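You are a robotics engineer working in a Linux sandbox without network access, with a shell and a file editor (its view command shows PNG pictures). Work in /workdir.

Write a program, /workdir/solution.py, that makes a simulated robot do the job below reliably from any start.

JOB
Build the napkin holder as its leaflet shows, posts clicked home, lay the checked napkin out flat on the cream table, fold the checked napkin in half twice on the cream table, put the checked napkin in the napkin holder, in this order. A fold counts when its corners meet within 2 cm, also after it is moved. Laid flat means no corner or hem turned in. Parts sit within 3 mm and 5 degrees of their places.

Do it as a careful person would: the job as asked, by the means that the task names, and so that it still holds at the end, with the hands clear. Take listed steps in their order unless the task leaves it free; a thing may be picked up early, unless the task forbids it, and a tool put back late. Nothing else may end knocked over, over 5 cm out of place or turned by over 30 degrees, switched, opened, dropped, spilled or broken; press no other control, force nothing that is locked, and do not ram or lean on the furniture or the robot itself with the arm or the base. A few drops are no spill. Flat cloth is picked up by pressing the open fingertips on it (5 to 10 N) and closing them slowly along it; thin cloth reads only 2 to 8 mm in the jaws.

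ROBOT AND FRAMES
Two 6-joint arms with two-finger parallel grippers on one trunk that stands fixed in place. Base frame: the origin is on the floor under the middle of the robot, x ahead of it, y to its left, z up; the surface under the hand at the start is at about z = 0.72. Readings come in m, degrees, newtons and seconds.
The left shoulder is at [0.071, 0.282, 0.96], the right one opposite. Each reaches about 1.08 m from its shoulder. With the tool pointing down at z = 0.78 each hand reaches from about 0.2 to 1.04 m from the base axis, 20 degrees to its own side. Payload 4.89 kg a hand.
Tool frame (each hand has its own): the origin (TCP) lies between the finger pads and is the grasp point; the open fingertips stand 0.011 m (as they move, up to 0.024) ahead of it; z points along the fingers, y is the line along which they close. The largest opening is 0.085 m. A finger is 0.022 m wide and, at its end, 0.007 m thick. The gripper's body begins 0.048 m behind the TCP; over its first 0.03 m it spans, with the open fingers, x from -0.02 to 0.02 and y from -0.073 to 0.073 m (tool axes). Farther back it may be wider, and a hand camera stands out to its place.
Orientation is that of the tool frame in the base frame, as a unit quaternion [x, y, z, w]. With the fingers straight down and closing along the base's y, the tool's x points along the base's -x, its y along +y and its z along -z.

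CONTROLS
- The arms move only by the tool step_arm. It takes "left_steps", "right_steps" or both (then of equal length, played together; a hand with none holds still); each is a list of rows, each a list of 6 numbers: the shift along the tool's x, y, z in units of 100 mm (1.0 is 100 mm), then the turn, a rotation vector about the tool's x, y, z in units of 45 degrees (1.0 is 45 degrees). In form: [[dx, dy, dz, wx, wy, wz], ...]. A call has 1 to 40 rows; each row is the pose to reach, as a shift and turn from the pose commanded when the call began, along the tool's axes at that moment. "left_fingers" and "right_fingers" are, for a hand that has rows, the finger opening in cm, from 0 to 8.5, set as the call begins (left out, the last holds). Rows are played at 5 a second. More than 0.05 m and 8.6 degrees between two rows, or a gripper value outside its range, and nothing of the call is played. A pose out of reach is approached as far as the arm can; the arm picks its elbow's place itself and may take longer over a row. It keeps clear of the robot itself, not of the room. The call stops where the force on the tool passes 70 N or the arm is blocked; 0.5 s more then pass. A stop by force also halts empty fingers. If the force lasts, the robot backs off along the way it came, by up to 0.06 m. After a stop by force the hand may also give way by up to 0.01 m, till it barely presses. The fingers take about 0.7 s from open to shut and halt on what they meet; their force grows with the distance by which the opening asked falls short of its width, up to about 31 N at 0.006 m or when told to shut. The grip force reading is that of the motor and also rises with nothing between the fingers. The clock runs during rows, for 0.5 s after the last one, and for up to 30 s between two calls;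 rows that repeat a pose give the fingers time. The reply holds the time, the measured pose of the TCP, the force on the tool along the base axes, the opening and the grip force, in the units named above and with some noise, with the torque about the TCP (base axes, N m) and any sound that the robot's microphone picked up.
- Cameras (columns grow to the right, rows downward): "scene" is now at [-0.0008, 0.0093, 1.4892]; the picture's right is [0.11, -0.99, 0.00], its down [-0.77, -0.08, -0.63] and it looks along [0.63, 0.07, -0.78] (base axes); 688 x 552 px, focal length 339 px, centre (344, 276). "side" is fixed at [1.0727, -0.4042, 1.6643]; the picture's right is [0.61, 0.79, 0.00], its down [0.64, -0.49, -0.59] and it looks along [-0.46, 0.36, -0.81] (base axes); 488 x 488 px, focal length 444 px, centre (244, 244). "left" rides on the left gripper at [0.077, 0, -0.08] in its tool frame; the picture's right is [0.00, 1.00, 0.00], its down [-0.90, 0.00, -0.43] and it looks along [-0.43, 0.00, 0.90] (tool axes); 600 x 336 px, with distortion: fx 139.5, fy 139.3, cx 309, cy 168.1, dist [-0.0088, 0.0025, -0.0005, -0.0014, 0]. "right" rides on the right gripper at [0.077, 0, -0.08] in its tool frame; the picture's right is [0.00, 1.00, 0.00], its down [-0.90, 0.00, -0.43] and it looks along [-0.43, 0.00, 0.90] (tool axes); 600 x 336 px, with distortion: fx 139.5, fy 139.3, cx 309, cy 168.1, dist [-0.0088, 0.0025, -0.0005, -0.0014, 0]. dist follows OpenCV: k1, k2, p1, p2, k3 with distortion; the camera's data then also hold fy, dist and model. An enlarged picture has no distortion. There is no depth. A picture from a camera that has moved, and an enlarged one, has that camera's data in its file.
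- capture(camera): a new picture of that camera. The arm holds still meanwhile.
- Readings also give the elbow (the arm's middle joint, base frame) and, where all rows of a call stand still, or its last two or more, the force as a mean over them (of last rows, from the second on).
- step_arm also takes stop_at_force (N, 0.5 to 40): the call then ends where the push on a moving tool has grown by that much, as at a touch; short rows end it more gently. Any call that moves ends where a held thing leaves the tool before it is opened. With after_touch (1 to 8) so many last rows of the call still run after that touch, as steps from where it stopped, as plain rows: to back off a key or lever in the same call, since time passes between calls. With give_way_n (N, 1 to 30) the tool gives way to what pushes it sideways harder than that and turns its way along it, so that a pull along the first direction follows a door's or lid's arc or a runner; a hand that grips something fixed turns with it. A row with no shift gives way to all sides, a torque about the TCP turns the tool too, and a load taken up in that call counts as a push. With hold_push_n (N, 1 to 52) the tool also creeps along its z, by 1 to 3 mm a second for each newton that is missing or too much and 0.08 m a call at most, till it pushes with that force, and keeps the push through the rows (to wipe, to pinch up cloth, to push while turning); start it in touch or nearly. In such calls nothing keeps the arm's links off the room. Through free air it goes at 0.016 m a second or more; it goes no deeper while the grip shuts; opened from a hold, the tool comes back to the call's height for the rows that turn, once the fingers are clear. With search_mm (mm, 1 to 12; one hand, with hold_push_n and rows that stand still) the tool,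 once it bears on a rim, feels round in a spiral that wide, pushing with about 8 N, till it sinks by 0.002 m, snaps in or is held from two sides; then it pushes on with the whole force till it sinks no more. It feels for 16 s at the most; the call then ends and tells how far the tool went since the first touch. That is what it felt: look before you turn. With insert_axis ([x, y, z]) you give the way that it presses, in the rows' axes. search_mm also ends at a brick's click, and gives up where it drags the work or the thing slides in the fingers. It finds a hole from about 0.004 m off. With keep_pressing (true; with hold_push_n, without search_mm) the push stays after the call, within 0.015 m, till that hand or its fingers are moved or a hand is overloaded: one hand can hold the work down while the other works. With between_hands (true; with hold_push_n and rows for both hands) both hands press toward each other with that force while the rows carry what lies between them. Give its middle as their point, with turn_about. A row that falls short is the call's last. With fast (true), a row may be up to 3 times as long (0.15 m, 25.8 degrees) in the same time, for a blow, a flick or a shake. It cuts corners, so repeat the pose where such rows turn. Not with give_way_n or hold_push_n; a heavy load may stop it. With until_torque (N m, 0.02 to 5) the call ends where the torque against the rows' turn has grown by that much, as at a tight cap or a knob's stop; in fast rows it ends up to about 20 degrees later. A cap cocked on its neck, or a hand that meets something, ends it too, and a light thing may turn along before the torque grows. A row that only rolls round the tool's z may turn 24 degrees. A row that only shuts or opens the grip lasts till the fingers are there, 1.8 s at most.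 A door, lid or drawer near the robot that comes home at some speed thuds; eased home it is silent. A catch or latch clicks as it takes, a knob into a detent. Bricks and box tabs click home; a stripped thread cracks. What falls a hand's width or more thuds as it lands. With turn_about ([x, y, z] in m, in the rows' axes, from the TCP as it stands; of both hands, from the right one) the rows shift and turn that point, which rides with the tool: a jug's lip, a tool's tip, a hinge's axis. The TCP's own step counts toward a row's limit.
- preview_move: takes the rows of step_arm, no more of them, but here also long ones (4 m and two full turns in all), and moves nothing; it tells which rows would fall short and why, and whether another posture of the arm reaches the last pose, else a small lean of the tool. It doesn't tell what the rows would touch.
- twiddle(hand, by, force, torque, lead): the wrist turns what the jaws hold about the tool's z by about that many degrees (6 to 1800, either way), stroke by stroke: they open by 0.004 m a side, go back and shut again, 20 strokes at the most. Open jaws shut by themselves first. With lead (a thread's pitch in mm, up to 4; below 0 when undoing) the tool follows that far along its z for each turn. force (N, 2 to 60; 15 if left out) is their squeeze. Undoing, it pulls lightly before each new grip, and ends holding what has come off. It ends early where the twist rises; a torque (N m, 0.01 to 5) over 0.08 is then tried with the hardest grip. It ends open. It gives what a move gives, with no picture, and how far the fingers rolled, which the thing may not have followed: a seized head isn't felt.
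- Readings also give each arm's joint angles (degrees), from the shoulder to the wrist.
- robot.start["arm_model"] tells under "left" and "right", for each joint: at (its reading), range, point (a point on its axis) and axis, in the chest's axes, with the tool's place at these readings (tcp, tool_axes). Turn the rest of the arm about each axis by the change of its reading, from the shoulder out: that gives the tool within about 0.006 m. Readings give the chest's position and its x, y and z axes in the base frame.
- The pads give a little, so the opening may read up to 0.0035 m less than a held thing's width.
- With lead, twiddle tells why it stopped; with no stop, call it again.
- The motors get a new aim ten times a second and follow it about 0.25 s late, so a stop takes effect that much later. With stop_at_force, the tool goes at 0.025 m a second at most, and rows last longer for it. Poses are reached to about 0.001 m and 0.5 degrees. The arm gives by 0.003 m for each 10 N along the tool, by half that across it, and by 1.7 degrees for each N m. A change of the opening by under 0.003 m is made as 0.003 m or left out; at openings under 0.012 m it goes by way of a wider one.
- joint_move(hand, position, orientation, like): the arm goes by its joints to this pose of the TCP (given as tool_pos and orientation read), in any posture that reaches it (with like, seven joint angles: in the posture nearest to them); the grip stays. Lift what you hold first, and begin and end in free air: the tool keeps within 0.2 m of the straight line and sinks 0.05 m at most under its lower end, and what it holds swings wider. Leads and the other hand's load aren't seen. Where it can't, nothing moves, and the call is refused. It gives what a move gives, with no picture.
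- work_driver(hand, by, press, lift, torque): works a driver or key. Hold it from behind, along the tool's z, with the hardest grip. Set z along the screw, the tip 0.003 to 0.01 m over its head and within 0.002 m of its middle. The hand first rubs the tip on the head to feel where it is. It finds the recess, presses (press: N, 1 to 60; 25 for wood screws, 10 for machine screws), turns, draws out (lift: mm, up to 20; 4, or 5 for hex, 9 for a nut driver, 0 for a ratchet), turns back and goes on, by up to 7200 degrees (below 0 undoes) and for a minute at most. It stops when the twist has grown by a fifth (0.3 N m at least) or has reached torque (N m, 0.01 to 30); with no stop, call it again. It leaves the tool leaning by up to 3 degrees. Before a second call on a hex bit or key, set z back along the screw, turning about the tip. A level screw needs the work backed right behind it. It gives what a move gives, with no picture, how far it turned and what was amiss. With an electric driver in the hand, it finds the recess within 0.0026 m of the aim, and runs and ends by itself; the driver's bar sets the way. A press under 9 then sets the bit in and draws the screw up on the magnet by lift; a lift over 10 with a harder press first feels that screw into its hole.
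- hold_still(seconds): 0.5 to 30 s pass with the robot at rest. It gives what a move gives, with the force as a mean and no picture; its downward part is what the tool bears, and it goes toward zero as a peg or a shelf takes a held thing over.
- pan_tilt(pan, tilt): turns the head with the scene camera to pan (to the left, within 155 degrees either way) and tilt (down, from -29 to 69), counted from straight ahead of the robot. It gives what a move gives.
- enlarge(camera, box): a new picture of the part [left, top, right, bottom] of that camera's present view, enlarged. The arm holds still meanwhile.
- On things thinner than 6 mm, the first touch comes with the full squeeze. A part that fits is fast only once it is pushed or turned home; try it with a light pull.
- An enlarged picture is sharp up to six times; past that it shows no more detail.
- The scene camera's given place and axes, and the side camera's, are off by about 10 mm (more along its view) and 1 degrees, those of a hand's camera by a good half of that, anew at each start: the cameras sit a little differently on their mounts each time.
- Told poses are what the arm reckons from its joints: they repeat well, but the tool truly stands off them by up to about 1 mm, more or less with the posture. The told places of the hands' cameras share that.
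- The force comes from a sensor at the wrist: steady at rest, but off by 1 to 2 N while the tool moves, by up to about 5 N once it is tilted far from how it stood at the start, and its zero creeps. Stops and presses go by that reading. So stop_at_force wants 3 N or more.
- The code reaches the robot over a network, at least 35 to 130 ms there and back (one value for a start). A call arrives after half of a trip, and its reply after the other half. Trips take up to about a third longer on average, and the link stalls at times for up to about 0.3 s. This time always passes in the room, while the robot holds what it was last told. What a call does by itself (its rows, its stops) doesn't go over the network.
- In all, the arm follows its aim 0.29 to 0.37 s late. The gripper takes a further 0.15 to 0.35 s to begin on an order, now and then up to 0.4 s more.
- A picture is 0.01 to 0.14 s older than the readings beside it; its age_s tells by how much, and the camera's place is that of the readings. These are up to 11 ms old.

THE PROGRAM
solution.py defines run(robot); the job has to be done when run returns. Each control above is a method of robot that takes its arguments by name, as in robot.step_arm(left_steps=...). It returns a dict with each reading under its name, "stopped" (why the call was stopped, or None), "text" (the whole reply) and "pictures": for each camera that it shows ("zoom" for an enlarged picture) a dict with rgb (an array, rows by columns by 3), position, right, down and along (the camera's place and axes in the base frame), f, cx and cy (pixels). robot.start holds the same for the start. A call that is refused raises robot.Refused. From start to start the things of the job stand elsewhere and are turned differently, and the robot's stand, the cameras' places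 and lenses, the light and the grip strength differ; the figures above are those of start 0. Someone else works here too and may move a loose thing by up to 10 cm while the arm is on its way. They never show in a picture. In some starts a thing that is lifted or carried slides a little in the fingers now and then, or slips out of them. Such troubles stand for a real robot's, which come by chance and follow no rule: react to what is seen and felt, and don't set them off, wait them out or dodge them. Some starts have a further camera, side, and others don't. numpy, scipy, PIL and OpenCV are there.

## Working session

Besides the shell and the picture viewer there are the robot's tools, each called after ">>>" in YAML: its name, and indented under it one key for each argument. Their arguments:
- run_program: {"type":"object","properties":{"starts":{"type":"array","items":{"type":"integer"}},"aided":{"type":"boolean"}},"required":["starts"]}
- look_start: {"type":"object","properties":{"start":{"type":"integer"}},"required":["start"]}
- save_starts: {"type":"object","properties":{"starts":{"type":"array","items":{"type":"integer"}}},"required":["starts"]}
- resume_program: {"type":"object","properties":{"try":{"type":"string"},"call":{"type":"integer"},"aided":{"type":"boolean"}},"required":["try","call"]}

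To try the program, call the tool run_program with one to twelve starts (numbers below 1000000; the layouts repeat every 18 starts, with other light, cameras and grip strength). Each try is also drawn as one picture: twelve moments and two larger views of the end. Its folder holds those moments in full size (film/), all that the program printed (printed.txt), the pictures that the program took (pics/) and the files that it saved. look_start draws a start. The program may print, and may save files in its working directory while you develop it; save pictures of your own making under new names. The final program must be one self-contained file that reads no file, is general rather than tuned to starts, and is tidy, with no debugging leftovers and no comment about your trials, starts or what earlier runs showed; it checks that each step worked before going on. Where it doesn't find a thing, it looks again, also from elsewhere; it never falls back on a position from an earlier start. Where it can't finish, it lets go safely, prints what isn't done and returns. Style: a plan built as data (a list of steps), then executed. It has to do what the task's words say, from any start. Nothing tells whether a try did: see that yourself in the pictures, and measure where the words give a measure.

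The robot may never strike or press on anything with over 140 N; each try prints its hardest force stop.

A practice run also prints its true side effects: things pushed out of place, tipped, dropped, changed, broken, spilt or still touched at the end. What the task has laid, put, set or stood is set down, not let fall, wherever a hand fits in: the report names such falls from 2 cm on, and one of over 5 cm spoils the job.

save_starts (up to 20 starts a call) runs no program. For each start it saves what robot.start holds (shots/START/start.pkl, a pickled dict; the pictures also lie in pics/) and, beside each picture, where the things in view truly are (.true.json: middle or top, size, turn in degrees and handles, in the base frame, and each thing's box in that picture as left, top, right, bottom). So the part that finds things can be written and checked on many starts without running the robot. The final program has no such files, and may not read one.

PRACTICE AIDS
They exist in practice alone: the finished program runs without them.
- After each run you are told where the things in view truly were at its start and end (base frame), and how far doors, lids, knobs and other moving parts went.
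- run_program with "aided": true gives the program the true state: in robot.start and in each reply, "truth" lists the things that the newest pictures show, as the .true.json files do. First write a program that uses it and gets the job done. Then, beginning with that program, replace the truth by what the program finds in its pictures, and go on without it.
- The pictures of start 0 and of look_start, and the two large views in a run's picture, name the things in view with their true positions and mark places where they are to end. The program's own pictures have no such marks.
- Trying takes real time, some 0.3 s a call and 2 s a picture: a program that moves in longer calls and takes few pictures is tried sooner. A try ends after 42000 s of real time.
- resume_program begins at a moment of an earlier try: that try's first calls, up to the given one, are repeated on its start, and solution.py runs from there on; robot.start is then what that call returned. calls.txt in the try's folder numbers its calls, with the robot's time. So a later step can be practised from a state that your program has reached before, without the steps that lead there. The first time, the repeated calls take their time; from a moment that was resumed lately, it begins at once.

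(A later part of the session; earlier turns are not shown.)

```bash
cd /workdir; cat src/flat.py
```

```text
# ---------------------------------------------------------------- laying the napkin out flat

LIGHT, IRON = 3, 0.07
NARROW, WIDE = 0.014, 0.084
Drape = collections.namedtuple("Drape", "drop span length width")
CONE, TRIANGLE, SQUARE = Drape(0.42, 0, 0.45, 0.18), Drape(0.235, 0.42, 0.25, 0.46), Drape(0.3, 0.29, SIDE, SIDE)
# Stops as (share of the way, share of the drop, lean): to draw the napkin onto the table, and to turn it over in doing so.
DRAWING = ((0.24, 0.93, 0), (0.52, 0.62, 0), (0.76, 0.35, 0), (1, 0.11, 0), (0.99, 0.02, 0))
TURNING = ((0.24, 0.93, 0), (0.52, 0.62, 0), (0.76, 0.35, 12), (1, 0.15, 25))
Grasp = collections.namedtuple("Grasp", "cost shape holds front turned push", defaults=(False, PUSH))
Landing = collections.namedtuple("Landing", "cost way centre run scraped")
Round = collections.namedtuple("Round", "cost grasp tools spin landing")


def beak_hold(tip, inset=0.028):
    """A pinch that folds the tip along its middle."""
    return Hold(tip.place - tip.out * inset, np.cross(UP, tip.out), STILL, 0.05)


def corner_hold(tip, inset=0.034):
    """A pinch in which the outer finger draws a corner inward."""
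    return Hold(tip.place - tip.out * inset, -tip.out, -tip.out * 0.02, 0.04)


def hem_grasps(cost, holds, front, turned, push=PUSH):
    """The napkin hangs open from the two ends of a hem, the better the nearer to them it is held."""
    return [Grasp(cost, SQUARE, pair, -front if turned else front, turned, push) for pair in either_hand(*holds)]


def square_grasps(bench, napkin):
    """What is turned in should hang at the bottom. What is tucked under comes on top when the napkin is turned over,
    which is done every other round once it is nearly flat."""
    corners, just_turned = napkin.corners, bool(bench.rounds) and bench.rounds[-1].turned
    tips = [napkin.tip(unit(corner - corners.mean(0))) for corner in corners]
    gaps = [norm(tip.place - corner) + max(0, abs(tip.angle - 100) - 12) / 1200 for tip, corner in zip(tips, corners)]
    costs = (0.6, 0) if napkin.share > 0.8 and not just_turned and not napkin.flat else (0, 0.8)
    diagonal = variant('diagonal', (False, True))
    for k, turned in itertools.product(range(4), (False, True)):
        if max(gaps[k], gaps[k - 1]) < 0.085:
            front = unit(corners[k] - corners[k - 3])
            again = just_turned and bench.trail is not None and front @ bench.trail < 0.7
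            holds = [corner_hold(tip) if diagonal and tip.angle > 82 and not turned else beak_hold(tip) for tip in (tips[k], tips[k - 1])]
            yield from hem_grasps(16 * (gaps[k] + gaps[k - 1]) + costs[turned] + 0.3 * again, holds, front, turned)


def triangle_grasps(bench, napkin, ends):
    """Where the napkin lies folded from corner to corner, its short sides are hems; a light pinch takes only the upper
    of its two apexes."""
    up = unit(np.cross(UP, ends[0].place - ends[1].place))
    up *= np.sign(up @ (napkin.middle - ends[0].place))
    apex = napkin.tip(up)
    holds = corner_hold(napkin.top_corner(apex))
    for (end, far_end), turned in itertools.product((ends, ends[::-1]), (False, True)):
        side = apex.place - end.place
        if side @ up > 0.165 and apex.angle < 135 and 0.24 < norm(side) < 0.35:
            cost, front = 0.7 + 6 * abs(SIDE - norm(side)) + max(0, end.angle - 65) / 60 + 0.8 * turned, unit(np.cross(UP, side))
            yield from hem_grasps(cost, (holds, beak_hold(end)), front * np.sign(front @ (end.place - far_end.place)), turned,
                                  PUSH if bench.missed else LIGHT)


def chord_grasps(bench, napkin):
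    """A cone has a corner at each end, and hung from these it becomes a triangle."""
    longest = max((direction(angle) for angle in range(0, 180, 10)), key=lambda way: np.ptp(napkin.rim @ way))
    ends = sorted((napkin.tip(way) for way in (longest, -longest)), key=lambda end: -end.place[1])
    chord = ends[0].place - ends[1].place
    if norm(chord) < 0.36:
        return []
    sides = list(triangle_grasps(bench, napkin, ends)) if 0.38 < napkin.share < 0.65 else []
    cost, holds = 1.9 + 8 * max(0, 0.42 - norm(chord)) + 0.8 * bool(sides), dict(zip(HANDS, map(beak_hold, ends)))
    return sides + [Grasp(cost, TRIANGLE, holds, unit(np.cross(UP, chord)) * sense) for sense in (1, -1)]


def within_walls(bench, hold):
    """The hold, moved off the holder's sides if it lies on the plate."""
    if not on_holder(bench, hold.point):
        return hold
    return hold._replace(point=apply(bench.holder, apply(np.linalg.inv(bench.holder), hold.point).clip(-0.04, 0.04)))


def cone_grasps(bench, napkin):
    """Hung from any tip, the napkin becomes a cone; if no tip can be had, its middle has to do."""
    knot = napkin.plan.places(np.argwhere(napkin.stripes).mean(0)) if napkin.stripes.any() else napkin.middle
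    tips = {tuple(tip.place.round(2)): tip for tip in (napkin.tip(direction(angle)) for angle in range(0, 360, 10))}
    deepest = napkin.plan.places(np.unravel_index(napkin.depths.argmax(), napkin.depths.shape))
    for hand, tip in itertools.product(HANDS, tips.values()):
        free = norm(tip.place - knot) if bench.trail is None else (tip.place - napkin.middle) @ bench.trail
        yield Grasp(3.9 - 4 * min(free, 0.25) + max(0, tip.angle - 85) / 60, CONE, {hand: beak_hold(tip)}, tip.out)
    for hand, way in itertools.product(HANDS, (AHEAD, LEFT)):
        yield Grasp(8, CONE, {hand: within_walls(bench, beak_hold(Tip(deepest, way, 360), 0))}, way)


def unfolding_grasps(bench, napkin):
    """A folded napkin falls open when it is lifted by its top layer, on the side where its hems lie."""
    front, push = unit(sum(bench.hems)), PUSH if bench.missed else LIGHT
    if len(bench.hems) == 1:
        tips = (napkin.tip(unit(front + np.cross(UP, front) * side)) for side in (1, -1))
        return hem_grasps(0, [corner_hold(tip, 0.05) for tip in tips], front, False, push)
    hold = within_walls(bench, beak_hold(napkin.tip(front), 0.05))
    return [Grasp(0, CONE, {hand: hold}, front, False, push) for hand in HANDS]


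def grasps_on(bench, napkin):
    """The ways to take the napkin, best first. What has been tried in vain since the last cone counts for less."""
    found = [*cone_grasps(bench, napkin), *chord_grasps(bench, napkin), *(square_grasps(bench, napkin) if napkin.share > 0.56 else ()),
             *(unfolding_grasps(bench, napkin) if bench.hems else ())]
    tried = [grasp.shape for grasp in itertools.takewhile(lambda grasp: grasp.shape is not CONE, bench.rounds[::-1])]

    def cost(grasp):
        missed = sum(norm(hold.point - place) < 0.02 for hold in grasp.holds.values() for place in bench.missed)
        return (grasp.cost + 0.4 * missed + 1.3 * tried.count(grasp.shape) * (napkin.share < 0.7)
                + 4 * (grasp.shape is not SQUARE and napkin.share > 0.75))

    def on_table(hold):
        return inside(bench.table, hold.point + np.outer((-0.03, 0.03), hold.across)).min() > 0.008

    return sorted((grasp._replace(cost=cost(grasp)) for grasp in found if all(map(on_table, grasp.holds.values()))),
                  key=lambda grasp: grasp.cost)


def landings(bench, shape):
    """Where and which way that shape could be drawn onto the table; over its edge is best, which scrapes the cloth smooth."""
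    blocks = bench.blocks()[1:]
    for angle, x, y, drag in itertools.product(range(0, 360, 30), (0, -0.04, 0.04), (0, 0.07, 0.14), (0.09, 0.05, 0.01)):
        way, centre, run = direction(angle), bench.spot + vec(x, y, 0), shape.length / 2 + drag
        foot, rim = rim_of(centre - way * run, way, 0, shape.width), rim_of(centre, way, shape.length, shape.width)
        overhang = -inside(bench.table, foot)
        if clearance(bench, rim, blocks) > 0.005 and leeway(foot, blocks) > 0.015 and (shape is not CONE or overhang.max() < 0):
            askew = abs(wrap(angle, 90)) / 300 if shape is SQUARE else abs(wrap(angle - 90 * (shape is CONE), 180)) / 100
            scraped = bool(overhang.min() > 0.015)
            yield Landing(1.2 * norm(centre - bench.spot) + 3 * (0.09 - drag) + askew + 0.15 * (not scraped)
                          + 5 * max(0, 0.07 - leeway(rim, blocks)), way, centre, run, scraped)


def course(bench, plan, tools, spread=0.0):
    """The stops that hang the napkin up and those that draw it onto the table."""
    shape, (_, way, centre, run, scraped) = plan.grasp.shape, plan.landing
    start, hang = held_line(tools)[0], centre - way * run
    top, length = max(0.33, shape.drop + 0.075), run + shape.length / 2 - 0.025
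    path = ((0, 1.13, 0),) + ((0, 0.88, 0),) * scraped + (TURNING if plan.grasp.turned else DRAWING)
    lifting = (swung(bench, tools, start + along * (hang - start) + UP * z * top, plan.spin * spun, spread=-0.006)
               for along, z, spun in ((0.02, 0.18, 0), (0.1, 0.5, 0.1), (0.35, 0.85, 0.4), (0.7, 1, 0.75), (1, 1, 1)))
    laying = (swung(bench, tools, hang + way * along * length + UP * z * shape.drop, plan.spin, way, lean, spread, 25 + lean)
              for along, z, lean in path)
    return lifting, laying


def ironing(tool, middle):
    """How a hand moves while it opens, so that the finger nearer to the napkin's middle stays where it is."""
    across = unit(at_height(tool[:3, 1], 0))
    return across * np.clip(2 * across @ unit(apply(tool, UP * TIP) - middle), -1, 1) * (IRON / 2 + 0.002)


def withdrawn(tools):
    return {hand: shifted(tool, UP * 0.05 - tool[:3, 2] * 0.03) for hand, tool in tools.items()}


def feasible(bench, plan, start, stops, blocks):
    """Can the hands pass the stops and then open on the table?"""
    stops, kept = itertools.tee(stops)
    if not passes(bench, start, stops, blocks):
        return False
    ends = {hand: shifted(tool, ironing(tool, plan.landing.centre) * (not plan.grasp.turned)) for hand, tool in list(kept)[-1].items()}
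    return all(bench.room(hand, tool, IRON, blocks[1:]) > 0 for tools in (ends, withdrawn(ends)) for hand, tool in tools.items())


def rounds_for(bench, grasp, places):
    """All the rounds that begin with that grasp, feasible or not."""
    for (cost, tools), landing in itertools.product(takes(bench, grasp.holds), places):
        spin = wrap(heading(landing.way) - heading(grasp.front))
        if abs(spin) < (115 if len(tools) == 2 else 180):
            yield Round(grasp.cost + 0.1 * cost + landing.cost + abs(spin) / 700, grasp, tools, spin, landing)


def best_round(bench, napkin):
    """The cheapest round that the arms can do."""
    blocks, best = bench.blocks(), None
    places = {shape: list(landings(bench, shape)) for shape in (CONE, TRIANGLE, SQUARE)}
    for grasp in grasps_on(bench, napkin):
        limit = np.inf if best is None else best.cost
        if grasp.cost > limit:
            break
        for plan in sorted((plan for plan in rounds_for(bench, grasp, places[grasp.shape]) if plan.cost < limit), key=lambda plan: plan.cost):
            tools = dragged(plan.tools, grasp.holds)
            if feasible(bench, plan, tools, itertools.chain(*course(bench, plan, tools, 0.01)), blocks):
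                best = plan
                break
    if best is None:
        raise Trouble("no hand reaches the napkin")
    return best


def iron_out(bench, middle):
    """Open the pinches on the table, so that the fingers smooth the gathered cloth away from its middle where there is room."""
    hands, blocks, ends = bench.pinches, bench.blocks()[1:], {}
    bench.rig.stay(hands, 5, hold_push_n=PUSH)
    for hand, tool in present(bench, hands).items():
        end = shifted(tool, ironing(tool, middle))
        ends[hand] = end if bench.room(hand, end, IRON, blocks) > 0 else tool
    longest = max(norm(end[:3, 3] - bench.rig.place(hand)) for hand, end in ends.items())
    move_hands(bench, [ends], max(0.005, longest / 2), rest=2, fingers=IRON, hold_push_n=PUSH)
    bench.pinches = []
    move_hands(bench, [raised(present(bench, hands), 0.015), withdrawn(present(bench, hands))], 0.12)


def take_up(bench, napkin, plan):
    grasp = plan.grasp
    hover(bench, plan.tools, grasp.holds)
    try:
        pinch(bench, plan.tools, grasp.holds, grasp.push)
    except Trouble:
        bench.missed += [hold.point for hand, hold in grasp.holds.items() if not holding(bench, hand)]
        if bench.pinches:
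            iron_out(bench, napkin.middle)
        raise
    bench.missed, bench.hems = [], []
    bench.rounds.append(grasp)
    return present(bench, plan.tools)


def spread_out(bench, napkin, plan):
    """One round: pinch the napkin up, let it hang, taut if from two hands, and draw it onto the table."""
    shape, landing = plan.grasp.shape, plan.landing
    dbg_round(plan)
    tools, spread = take_up(bench, napkin, plan), 0.0
    carry(bench, list(course(bench, plan, tools)[0]), 0.2)
    if len(tools) == 2:
        slack = max(0.01, shape.span / 2 - norm(held_line(tools)[1]))
        most = next((most for most in (slack, slack / 2) if feasible(
            bench, plan, present(bench, tools), course(bench, plan, tools, most)[1], bench.blocks())), 0.01)
        spread = draw_taut(bench, most + 0.008) - 0.008
        dbg_hang(bench)
    bench.napkin, bench.trail = landing.centre, -landing.way
    carry(bench, list(course(bench, plan, tools, spread)[1]), 0.16)
    dbg_hands(bench, 'laid', list(tools) if shape is SQUARE else [])
    if plan.grasp.turned:
        release(bench, 0.05, [withdrawn(present(bench, tools))])
    else:
        iron_out(bench, landing.centre)
    part_hands(bench)


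def sweeps(bench, napkin):
    """Holds for the places where the cloth falls short of its square; the outer finger starts on what is turned in."""
    gaps, points, holds = napkin.gaps(), [], []
    short = [gap for gap in gaps[:4] if gap[0] > 0.004] + [gap for gap in gaps[4:] if gap[0] > 0.007]
    for gap, point, out in sorted(short, key=lambda gap: -gap[0]):
        ray = point - np.outer(np.arange(np.clip(2 * gap + 0.012, 0.068, 0.13), 0.2, 0.002) - NARROW / 2, out)
        start = ray[np.argmax(napkin.depth(ray) > 0.015)]
        if all(norm(point - taken) > 0.07 for taken in points) and inside(bench.table, start) > 0.025:
            points.append(point)
            holds.append(Hold(start, out, out * (WIDE - NARROW) / 2, NARROW))
    return holds[:6]


def smooth(bench, napkin):
    """Sweep out what is turned in, for as long as that helps: one fingertip holds the cloth down while the other strokes outward."""
    before = np.inf
    while napkin.share > 0.8:
        missing, holds = sum(max(0, gap) for gap, _, _ in napkin.gaps()), sweeps(bench, napkin)
        if not holds or missing > 0.75 * before:
            break
        for tools, share in shared_out(bench, holds):
            dbg_plan('sweep', tools)
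            hover(bench, tools, share)
            press_on(bench, tools, PUSH)
            move_hands(bench, [dragged(present(bench, tools), share)], 0.015, fingers=WIDE, hold_push_n=PUSH)
            move_hands(bench, [raised(present(bench, tools), 0.08)], 0.12)
            part_hands(bench)
        napkin, before = see_napkin(bench), missing
    return napkin


def lay_flat(bench):
    """Spread and smooth the napkin, round by round, till its whole square shows within reach."""
    bench.rounds, bench.missed = [], []
    for _ in range(30):
        dbg_cap()
        try:
            napkin = smooth(bench, see_napkin(bench))
            if napkin.flat and inside(bench.table, napkin.rim).min() > 0 and first_fold(bench, napkin) is not None:
                bench.seen, bench.hems = napkin, []
                return
            spread_out(bench, napkin, best_round(bench, napkin))
        except Trouble as trouble:
            note('TROUBLE', trouble)
            free_hands(bench)
    raise Trouble("the napkin does not come flat")
```

```bash
cd /workdir; cat src/fold.py src/main.py src/dev.py
```

```text
# ---------------------------------------------------------------- folding the napkin

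FIRM, HALF = 14, 0.156
# Stops as (way from the middle of the folded napkin's place, height, share of the lean).
LANDING = ((-0.158, 0.19, 0), (-0.148, 0.15, 0), (-0.053, 0.112, 0), (0.032, 0.028, 0.57), (0.062, 0.008, 1))
LEAVING = ((0.092, 0.028, 0.85), (0.095, 0.12, 0.3))
Fold = collections.namedtuple("Fold", "cost holds tools spin way centre lean")


def line_pinches(bench, ends, acrosses):
    """The ways for both hands to pinch at the two ends of a line, as (cost, holds, tools)."""
    pairs = either_hand(*(Hold(end, across, STILL, 0.06) for end, across in zip(ends, acrosses)))
    return [(cost, holds, tools) for holds in pairs for cost, tools in takes(bench, holds)]


def swinging(bench, tools, place, spin, height, spread=0.0):
    """The stops that carry the hanging napkin to that place and turn it on the way."""
    start = held_line(tools)[0]
    for share in np.linspace(0, 1, 2 + int(abs(spin) / 25))[:-1]:
        yield swung(bench, tools, start + share * (at_height(place, TABLE) - start) + UP * height, share * spin, spread=spread)


def fold_course(bench, plan, tools, spread=0.0):
    """The stops that hang the halves up, those that draw them onto the table, the front one underneath, and those
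    that take the open fingers off them."""
    def along(path):
        return (swung(bench, tools, plan.centre + plan.way * s + UP * z, plan.spin, plan.way, plan.lean * leaned, spread)
                for s, z, leaned in path)

    return swinging(bench, tools, plan.centre + plan.way * LANDING[0][0], plan.spin, 0.18, spread), along(LANDING), along(LEAVING)


def best_fold(bench, starts, width, sequel):
    """The cheapest fold that the arms can do, or None. `starts` holds (cost, holds, tools, front); `sequel` tells the cost
    of the next step for a napkin that was drawn that way onto that place."""
    blocks, plans, known, best = bench.blocks(), [], {}, None
    for angle, x, y in itertools.product(range(0, 360, 30), (0, -0.04, -0.08, 0.05), (0, -0.05, 0.06, 0.12)):
        way, centre = direction(angle), bench.spot + vec(x, y, 0)
        if clearance(bench, rim_of(centre - way * 0.035, way, HALF + 0.08, width), blocks[1:]) > 0.01:
            for (cost, holds, tools, front), lean in itertools.product(starts, (35, 20)):
                spin = wrap(angle - heading(front))
                if abs(spin) < 115:
                    cost += 2 * norm(centre - bench.spot) + abs(spin) / 200 + abs(wrap(angle, 90)) / 200 + (35 - lean) / 20
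                    plans.append(Fold(cost, holds, tools, spin, way, centre, lean))
    for plan in sorted(plans, key=lambda plan: plan.cost):
        if best is not None and plan.cost > best.cost - 0.1:
            break
        key = id(plan.centre)
        if plan.cost + known.get(key, 0) < (best.cost if best else np.inf) and passes(
                bench, plan.tools, itertools.chain(*fold_course(bench, plan, plan.tools)), blocks):
            if key not in known:
                known[key] = sequel(plan.centre, plan.way)
            if plan.cost + known[key] < (best.cost if best else np.inf):
                best = plan._replace(cost=plan.cost + known[key])
    return best


def first_fold(bench, napkin):
    """The plan for the first fold. A corner that curls up could get tucked in if its half landed underneath."""
    starts, curls = [], [max(0, gap - 0.002) for gap, _, _ in napkin.gaps()[:4]]
    for k in range(2):
        a, b, c, d = np.roll(napkin.corners, -k, 0)
        ends = np.array([a + b, d + c]) / 2
        inward = unit(ends[1] - ends[0]) * 0.03
        front = np.cross(UP, inward) * np.sign(np.cross(UP, inward) @ (b - a))
        risks = max(curls[k + 1], curls[k + 2]), max(curls[k], curls[k - 1])
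        for cost, holds, tools in line_pinches(bench, ends + (inward, -inward), (unit(b - a), unit(c - d))):
            starts += [(0.5 * cost + 60 * risk, holds, tools, front * sense) for risk, sense in zip(risks, (1, -1))]

    def sequel(centre, way):
        pinches = line_pinches(bench, centre + np.outer((1, -1), way) * (HALF / 2 - 0.015), [np.cross(UP, way)] * 2)
        return min((cost for cost, _, _ in pinches), default=np.inf) * 0.7

    return best_fold(bench, starts, SIDE, sequel)


def second_fold(bench, napkin):
    middle, long, short = napkin.box()
    ends = np.array([np.mean([napkin.edge(middle + short * k, long * sense) for k in (-0.3, 0.3)], axis=0) for sense in (1, -1)])
    edges = np.array([napkin.edge(ends.mean(0), short * sense) for sense in (1, -1)])
    inward, across = unit(edges[1] - edges[0]) * 0.012, unit(ends[0] - ends[1])
    starts = [(0.7 * cost, holds, tools, np.cross(UP, inward) * sense)
              for cost, holds, tools in line_pinches(bench, edges + (inward, -inward), (across, across)) for sense in (1, -1)]

    def sequel(centre, way):
        plan = best_stowing(bench, centre + way * HALF / 2, way)
        return np.inf if plan is None else plan.cost

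    return best_fold(bench, starts, SIDE / 2, sequel)


def last_fold(bench, napkin):
    """The middle of the napkin's newest fold and the way in which it faces."""
    middle, long, short = napkin.box()
    front = unit(min((long, -long, short, -short), key=lambda side: unit(side) @ bench.hems[-1]))
    return napkin.edge(middle, front), front


def crease(bench, napkin, offsets, bite):
    """Press the newest fold flat at these places along it; the fingertips come down on a slant, so that it falls outward."""
    edge, front = last_fold(bench, napkin)
    along = np.cross(UP, front)
    holds = [Hold(napkin.edge(edge - front * 0.05 + along * offset, front) - front * 0.008, along, front * 0.01, bite) for offset in offsets]
    for tools, share in shared_out(bench, holds):
        dbg_plan('crease', tools)
        hover(bench, tools, share)
        press_on(bench, tools, 8, dragged(tools, share))
        move_hands(bench, [raised(present(bench, tools), 0.08)], 0.12)
        part_hands(bench)
    return see_napkin(bench)


def take_fold(bench, napkin, plan, push):
    """Pinch the napkin as the plan says; tells the ways in which its open sides will face once it is turned."""
    if plan is None:
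        raise Spoilt("the napkin does not lie as it should, or not within reach")
    dbg_plan('fold', plan.tools)
    note('plan', round(plan.cost, 2), 'spin', round(plan.spin), 'way', round(heading(plan.way)), 'push', push)
    hover(bench, plan.tools, plan.holds)
    check_unmoved(bench, next(iter(plan.tools)), napkin)
    pinch(bench, plan.tools, plan.holds, push)
    dbg_hands(bench, 'shut', list(plan.tools))
    hems, bench.hems = [turn(UP, plan.spin) @ hem for hem in bench.hems], []
    return hems


def fold(bench, napkin, plan, push, stretch):
    """Pinch up the middle line, so that the halves hang together, and draw them onto the table."""
    hems, tools = take_fold(bench, napkin, plan, push), present(bench, HANDS)
    carry(bench, [next(fold_course(bench, plan, tools)[0])], 0.12)
    lifting, landing, leaving = map(list, fold_course(bench, plan, tools, draw_taut(bench, stretch) if stretch else 0.0))
    dbg_hands(bench, 'hang', HANDS[:1])
    bench.napkin, bench.trail = plan.centre, -plan.way
    carry(bench, lifting[1:] + landing, 0.1)
    dbg_hands(bench, 'down', HANDS[:1])
    release(bench, 0.022, leaving)
    bench.hems = hems + [-plan.way]
    part_hands(bench)
    return see_napkin(bench)


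def last_seen(bench):
    napkin, bench.seen = bench.seen or see_napkin(bench), None
    return napkin


def halved(bench, napkin):
    return len(bench.hems) == 1 and napkin.measures(SIDE, SIDE / 2, OVER)


def quartered(bench, napkin):
    return len(bench.hems) == 2 and napkin.measures(SIDE / 2, SIDE / 2, OVER)


OVER = 0.04


def fold_once(bench):
    napkin = last_seen(bench)
    napkin = fold(bench, napkin, first_fold(bench, napkin) if napkin.flat else None, PUSH, 0.01)
    bench.seen = crease(bench, napkin, (0.112, -0.112, 0), 0.06)
    if not halved(bench, bench.seen):
        raise Spoilt("the halves do not meet")


def fold_again(bench):
    napkin = last_seen(bench)
    napkin = fold(bench, napkin, second_fold(bench, napkin) if halved(bench, napkin) else None, variant('firm', (14, 24)), 0)
    bench.seen = crease(bench, napkin, (0,), WIDE) if variant('crease2', (True, True, False)) else napkin
    if not quartered(bench, bench.seen):
        raise Spoilt("the quarters do not meet")


# ---------------------------------------------------------------- putting it away

# Stops as (way from the holder's middle, height, lean).
OVER_WALL = ((-0.165, 0.215, 0), (-0.165, 0.165, 0), (-0.1, 0.15, 10), (-0.04, 0.11, 20))
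INTO_HOLDER = ((0.01, 0.06, 20), (0.04, 0.032, 15), (0.055, 0.022, 10))
Stowing = collections.namedtuple("Stowing", "cost holds tools spin way")


def stow_course(bench, plan, tools):
    """The stops that hang the folded napkin up and draw it over the holder's side, which bends its end back."""
    middle = at_height(bench.holder[:3, 3], TABLE)
    yield swung(bench, tools, held_line(tools)[0] + UP * 0.07, 0)
    yield from swinging(bench, tools, middle + plan.way * OVER_WALL[0][0], plan.spin, OVER_WALL[0][1])
    for along, z, lean in OVER_WALL + INTO_HOLDER:
        yield swung(bench, tools, middle + plan.way * along + UP * z, plan.spin, plan.way, lean)


def best_stowing(bench, edge, front):
    """The cheapest way to take the napkin at that place of its last fold, which faces `front`, into the holder."""
    plans, hold, blocks = [], Hold(edge - front * 0.01, front, -front * 0.025, 0.05), bench.blocks()
    for hand, k in itertools.product(HANDS, range(4)):
        way = direction(heading(bench.holder[:3, 0]) + 90 * k)
        # Other things may lie close behind the holder and to its right.
        spin, crowded = wrap(heading(way) - heading(front)), max(0, way[1], -way[0])
        for cost, tool in contacts(bench, hand, hold)[:4]:
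            # The outer finger has to reach down to the table while the inner one stands on the cloth.
            tool = touching(apply(tool, UP * tip_reach(hold.bite)), leaning(front, 3) @ tool[:3, :3], hold.bite)
            plans.append(Stowing(cost + abs(spin) / 400 + crowded, {hand: hold}, {hand: tool}, spin, way))
    return next((plan for plan in sorted(plans, key=lambda plan: plan.cost)
                 if passes(bench, plan.tools, stow_course(bench, plan, dragged(plan.tools, plan.holds)), blocks)), None)


def stowed(bench, napkin):
    return quartered(bench, napkin) and on_holder(bench, napkin.rim, -0.015).all()


def put_away(bench):
    """Take the napkin by its last fold, where all its layers buckle up together, and lay it in the holder."""
    napkin = last_seen(bench)
    check_holder(bench)
    plan = best_stowing(bench, *last_fold(bench, napkin)) if quartered(bench, napkin) else None
    hems, hands = take_fold(bench, napkin, plan, FIRM), list(plan.tools)
    stops = list(stow_course(bench, plan, present(bench, hands)))
    carry(bench, stops[:-len(INTO_HOLDER)], 0.1)
    dbg_hands(bench, 'hang', hands)
    bench.napkin = at_height(bench.holder[:3, 3], TABLE)
    carry(bench, stops[-len(INTO_HOLDER):], 0.025, stop_at_force=15)
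    dbg_hands(bench, 'in', hands)
    release(bench, 0.035, [raised(present(bench, hands), height) for height in (0.04, 0.12)])
    bench.hems = hems
    if not stowed(bench, crease(bench, see_napkin(bench), (0,), 0.03)):
        raise Spoilt("the napkin does not lie neatly in the holder")
    dbg_again()


# ---------------------------------------------------------------- the plan

Step = collections.namedtuple("Step", "name action arguments recovery attempts")


def recover_napkin(bench):
    bench.seen = None
    free_hands(bench)


LAY_FLAT = Step("lay the napkin out flat", lay_flat, (), recover_napkin, 2)
PLAN = [
    Step("find the base and its parts", get_bearings, (), None, 3),
    Step("click the far left post home", fit_part, (("post", 0),), sort_out_parts, 6),
    Step("click the far right post home", fit_part, (("post", 3),), sort_out_parts, 6),
    Step("click the near left post home", fit_part, (("post", 1),), sort_out_parts, 6),
    Step("click the near right post home", fit_part, (("post", 2),), sort_out_parts, 6),
    Step("slide the left slat in", fit_part, (LEFT_SLAT,), sort_out_parts, 6),
    Step("slide the right slat in", fit_part, (RIGHT_SLAT,), sort_out_parts, 6),
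    Step("slide the near slat in", fit_part, (NEAR_SLAT,), sort_out_parts, 6),
    Step("slide the far slat in", fit_part, (FAR_SLAT,), sort_out_parts, 6),
    Step("make room for the napkin", make_room, (), None, 3),
    LAY_FLAT,
    Step("fold the napkin in half", fold_once, (), recover_napkin, 10),
    Step("fold the napkin in half again", fold_again, (), recover_napkin, 10),
    Step("put the napkin in the holder", put_away, (), recover_napkin, 8),
    Step("take the hands away", draw_back, (HANDS,), None, 2),
]


def work_through(bench, mishaps):
    """Carry the plan out, with new attempts where a step fails; tells the steps that are not done."""
    failures, index, recovery = collections.Counter(), 0, None
    while index < len(PLAN):
        step = PLAN[index]
        try:
            if recovery is not None:
                recovery(bench)
            note('STEP', step.name, round(time.time() - T0))
            step.action(bench, *step.arguments)
            index, recovery = index + 1, None
        except mishaps as trouble:
            print(f"{step.name}: {trouble}")
            note('TROUBLE', trouble)
            failures[step.name] += 1
            index, recovery = PLAN.index(LAY_FLAT) if isinstance(trouble, Spoilt) else index, step.recovery
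            if failures[step.name] >= step.attempts:
                break
    return PLAN[index:]


def run(robot):
    bench, mishaps = Bench(robot), (Trouble, robot.Refused)
    try:
        undone = work_through(bench, mishaps)
    except TimeUp:
        return print('TIME UP')
    for let_go_of in (put_back, free_hands) if undone else ():
        try:
            let_go_of(bench)
        except mishaps as trouble:
            print(f"letting go: {trouble}")
    print("Not done: " + "; ".join(step.name for step in undone) if undone else "Done.")
import os, time, pickle
np.set_printoptions(precision=4, suppress=True, linewidth=150)
START = int(os.getcwd().split('start')[-1].split('_')[0]) if 'start' in os.getcwd() else -1
T0 = time.time()
_call = Rig.call
def _logged(self, name, **k):
    r = _call(self, name, **k)
    self.n = getattr(self, 'n', 0) + 1
    extra = [l for l in r['text'].split('\n') if not l.startswith(('t:', 'left_', 'right_', 'chest', 'head', 'left j', 'right j')) and 'times; it has' not in l]
    with open('log.txt', 'a') as f:
        f.write(f"#{self.n} t={self.state['t']} real={time.time()-T0:.0f} {name} " + str({a: (len(b) if a.endswith('_steps') else b) for a, b in k.items()}) + ''.join(
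            f" | {h[0]} {self.state[h+'_tool_pos']} F{self.state[h+'_ft_force']} o={self.state[h+'_opening']} g={self.state[h+'_gripper_force']}" for h in HANDS if h + '_steps' in k) + ' ' + ' / '.join(extra) + '\n')
    return r
Rig.call = _logged
def note(*a):
    with open('log.txt', 'a') as f:
        print('   >>', *a, file=f)
def truth(rig, name):
    return [t for t in rig.state.get('truth', []) if t['name'] == name]
def snap(rig, cam, p, rad, tag):
    "dev picture about world point p"
    if cam in HANDS:
        c = dict(f=139.5, cx=309, cy=168); d = apply(np.linalg.inv(rig.tool(cam)), p) - vec(.077, 0, -.08)
        v = vec(d[1], d @ vec(-.903, 0, -.43), d @ vec(-.43, 0, .903)); W, H = 600, 336
    else:
        if not hasattr(rig, 'sc') or rig.sc[0] != rig.state['head pan, tilt']:
            rig.sc = rig.state['head pan, tilt'], rig.call('capture', camera='scene')['pictures']['scene']
        c = rig.sc[1]; d = p - c['position']; v = vec(d @ c['right'], d @ c['down'], d @ c['along']); H, W = c['rgb'].shape[:2]
    u = c['cx'] + c['f'] * v[0] / v[2]; w = c['cy'] + c['f'] * v[1] / v[2]; r = c['f'] * rad / v[2]
    rx = min(r * W / H, W / 2); r = min(r, H / 2); u = np.clip(u, rx, W - rx); w = np.clip(w, r, H - r)
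    pic = rig.call('enlarge', camera=cam, box=[int(u - rx), int(w - r), int(u + rx), int(w + r)])['pictures']['zoom']
    cv2.imwrite(f's{rig.n:03d}_{tag}.png', pic['rgb'][:, :, ::-1])
    return pic
def dbg(view, tag, *things):
    global DBG
    DBG = globals().get('DBG', 0) + 1
    k = 2 if tag == 'stock' else 1
    im = cv2.resize(view.rgb, None, fx=k, fy=k, interpolation=cv2.INTER_CUBIC)
    for shape, frame in things:
        for p in visible_edges(view, shape, frame, [t for t in things if t[0] is not shape])[1]:
            cv2.circle(im, (int((p[0] * k + (k - 1) / 2) * 8), int((p[1] * k + (k - 1) / 2) * 8)), 5, (0, 255, 0), -1, cv2.LINE_AA, 3)
    cv2.imwrite(f'd{DBG:03d}_{tag}.jpg', im[:, :, ::-1])
    pickle.dump((dict(rgb=view.rgb, told=view.told, frame=view.frame, f=view.f, centre=view.centre, white=view.white, fingers=[(s.boxes, f) for s, f in view.fingers]), [(s.boxes, f) for s, f in things]), open(f'd{DBG:03d}_{tag}.pkl', 'wb'))
    note('pic', DBG, tag)
LAST = {}
def _px(napkin, p):
    c = napkin.plan.cells(p); return int((napkin.plan.count - c[1]) * 2), int((napkin.plan.count - c[0]) * 2)
def dbg_cloth(bench, view, napkin, whole):
    global DBG
    DBG = globals().get('DBG', 0) + 1
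    t = truth(bench.rig, 'checked napkin'); t = t[0] if t else None
    pickle.dump((dict(rgb=view.rgb, told=view.told, frame=view.frame, f=view.f, centre=view.centre, white=view.white, fingers=[(s.boxes, f) for s, f in view.fingers]), []), open(f'd{DBG:03d}_cloth.pkl', 'wb'))
    pickle.dump(dict(truth=t, table=bench.table, holder=bench.holder, spot=bench.spot, trail=bench.trail, back=(bench.back, bench.back_end), middle=None if napkin is None else napkin.middle, call=bench.rig.n, fitted=list(bench.fitted), eyes={h: (e.mount, e.trim, e.white, e.lens.f, e.lens.centre) for h, e in bench.eyes.items()}, more={k: v for k, v in vars(bench).items() if k not in ('rig', 'eyes', 'fitted', 'loose', 'load', 'rounds', 'seen')}), open(f'd{DBG:03d}_state.pk', 'wb'))
    if napkin is None:
        cv2.imwrite(f'c{DBG:03d}.jpg', view.rgb[:, :, ::-1]); return note('pic', DBG, 'no napkin')
    im = np.nan_to_num(napkin.plan.draw(view, view.rgb.astype(np.float32)))[::-1, ::-1, ::-1].astype(np.uint8)
    im = cv2.resize(im, None, fx=2, fy=2, interpolation=cv2.INTER_CUBIC)
    for p in napkin.rim[::3]: cv2.circle(im, _px(napkin, p), 1, (0, 255, 255), -1)
    sq = napkin.share > 0.6
    if sq: cv2.polylines(im, [np.array([_px(napkin, p) for p in napkin.corners])], True, (0, 160, 0), 1)
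    for k, p in enumerate(t['own_corners'] if t else []): cv2.circle(im, _px(napkin, np.array(p)), 5, (0, 0, 255), 2); cv2.putText(im, str(k), _px(napkin, np.array(p) + (0.01, 0, 0)), 0, 0.6, (0, 0, 255), 2)
    _, a, b = napkin.box()
    text = f"#{bench.rig.n} a={napkin.share:.3f} box={norm(a):.3f}x{norm(b):.3f}" + (f" gap={max(g[0] for g in napkin.gaps()):.3f}" if sq else '') + (f" open={t['lies_open']} top={t['top_z']}" if t else '')
    u, v = _px(napkin, napkin.middle); u, v = np.clip(u, 270, 630), np.clip(v, 270, 630)
    LAST.update(im=im, napkin=napkin, name=f'c{DBG:03d}.jpg', crop=(slice(v - 270, v + 270), slice(u - 270, u + 270)))
    cv2.putText(im, text, (u - 268, v + 262), 0, 0.48, (0, 0, 0), 3); cv2.putText(im, text, (u - 268, v + 262), 0, 0.48, (255, 255, 255), 1)
    cv2.imwrite(LAST['name'], im[LAST['crop']])
    c = np.array(t['own_corners']) if t else None
    note('cloth', DBG, text, '' if whole else 'CUT', '' if t is None else f"d={[round(1000 * norm(c[i] - c[j])) for i, j in ((0, 1), (1, 2), (2, 3), (3, 0), (0, 2), (1, 3))]} z={(1000 * (c[:, 2] - TABLE)).round().astype(int).tolist()}")
def dbg_plan(tag, tools):
    for hand, T in tools.items():
        p = apply(T, UP * 0.02); y = T[:3, 1] * (0.008 if tag == 'sweep' else 0.028)
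        if LAST and LAST['napkin'] is not None:
            cv2.line(LAST['im'], _px(LAST['napkin'], p - y), _px(LAST['napkin'], p + y), (255, 0, 255) if hand == 'left' else (0, 255, 0), 3)
            cv2.imwrite(LAST['name'], LAST['im'][LAST['crop']])
    note(tag, [(h[0], T[:2, 3].round(3).tolist(), round(swing_and_yaw(T[:3, :3])[1]), round(np.degrees(np.arccos(min(1, -T[2, 2]))))) for h, T in tools.items()])
def dbg_map(free):
    cv2.imwrite('map.png', cv2.resize(free[::-1, ::-1].astype(np.uint8) * 255, None, fx=2, fy=2, interpolation=cv2.INTER_NEAREST))
def dbg_hands(bench, tag, hands, box=(195, 90, 425, 280)):
    if not DETAIL: return
    for h in hands:
        pic = bench.rig.call('enlarge', camera=h, box=list(box))['pictures']['zoom']
        cv2.imwrite(f's{bench.rig.n:03d}{h[0]}_{tag}.jpg', pic['rgb'][:, 60:-60, ::-1])
        t = truth(bench.rig, 'checked napkin')
        if t:
            c = np.array(t[0]['own_corners']); k = apply(np.linalg.inv(bench.rig.tool(h)), c) * 1000
            note(tag, 'o', bench.rig.opening(h), ((c - (0, 0, TABLE)) * 1000).round().astype(int).tolist(), 'd', [round(1000 * norm(c[i] - c[j])) for i, j in ((0, 1), (1, 2), (2, 3), (3, 0), (0, 2), (1, 3))], 'tool', k[np.linalg.norm(k, axis=1) < 50].round().astype(int).tolist())
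DETAIL = True
def dbg_cap():
    if time.time() - T0 > CAP: raise TimeUp()
class TimeUp(Exception): pass

CAP = 5400
def dbg_hang(bench):
    if not DETAIL: return
    rig = bench.rig; p = (rig.place('left') + rig.place('right')) / 2 - UP * 0.17
    if 'side' in rig.robot.start['pictures']:
        c = rig.robot.start['pictures']['side']; d = p - c['position']; v = vec(d @ c['right'], d @ c['down'], d @ c['along'])
        r = c['f'] * 0.3 / v[2]; u, w = (np.clip(c[k] + c['f'] * v[i] / v[2], r, 488 - r) for i, k in enumerate(('cx', 'cy')))
        pic = rig.call('enlarge', camera='side', box=[int(u - r), int(w - r), int(u + r), int(w + r)])['pictures']['zoom']
        cv2.imwrite(f's{rig.n:03d}s_hang.jpg', pic['rgb'][:, :, ::-1])
    try: snap(rig, 'scene', p, 0.25, 'hang')
    except Exception as e: note('snap', e)
RNG = np.random.default_rng(START + 1)
def variant(name, options):
    choice = options[RNG.integers(len(options))]
    note('variant', name, choice)
    return choice
def dbg_round(plan):
    dbg_plan('round', plan.tools)
    grasp, L = plan.grasp, plan.landing
    note('plan', {CONE: 'cone', TRIANGLE: 'tri', SQUARE: 'sq'}[grasp.shape], round(plan.cost, 2), round(grasp.cost, 2), 'flip' * grasp.turned, 'scrape' * L.scraped, ''.join('d' if norm(h.drag) else 'b' for h in grasp.holds.values()), 'push', grasp.push, 'spin', round(plan.spin), 'way', round(heading(L.way)), 'run', round(L.run - grasp.shape.length / 2, 2), L.centre[:2])
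AGAIN = True
def dbg_again():
    note('FINISHED', round(time.time() - T0))
    if AGAIN and time.time() - T0 < CAP - 900: raise Spoilt('once more')

def _safe(f):
    def g(*a, **k):
        try: return f(*a, **k)
        except Exception as e: note('DEBUGFAIL', f.__name__, repr(e)[:150])
    return g
dbg, dbg_cloth, dbg_plan, dbg_hands, dbg_hang, dbg_round, dbg_map = map(_safe, (dbg, dbg_cloth, dbg_plan, dbg_hands, dbg_hang, dbg_round, dbg_map))
```

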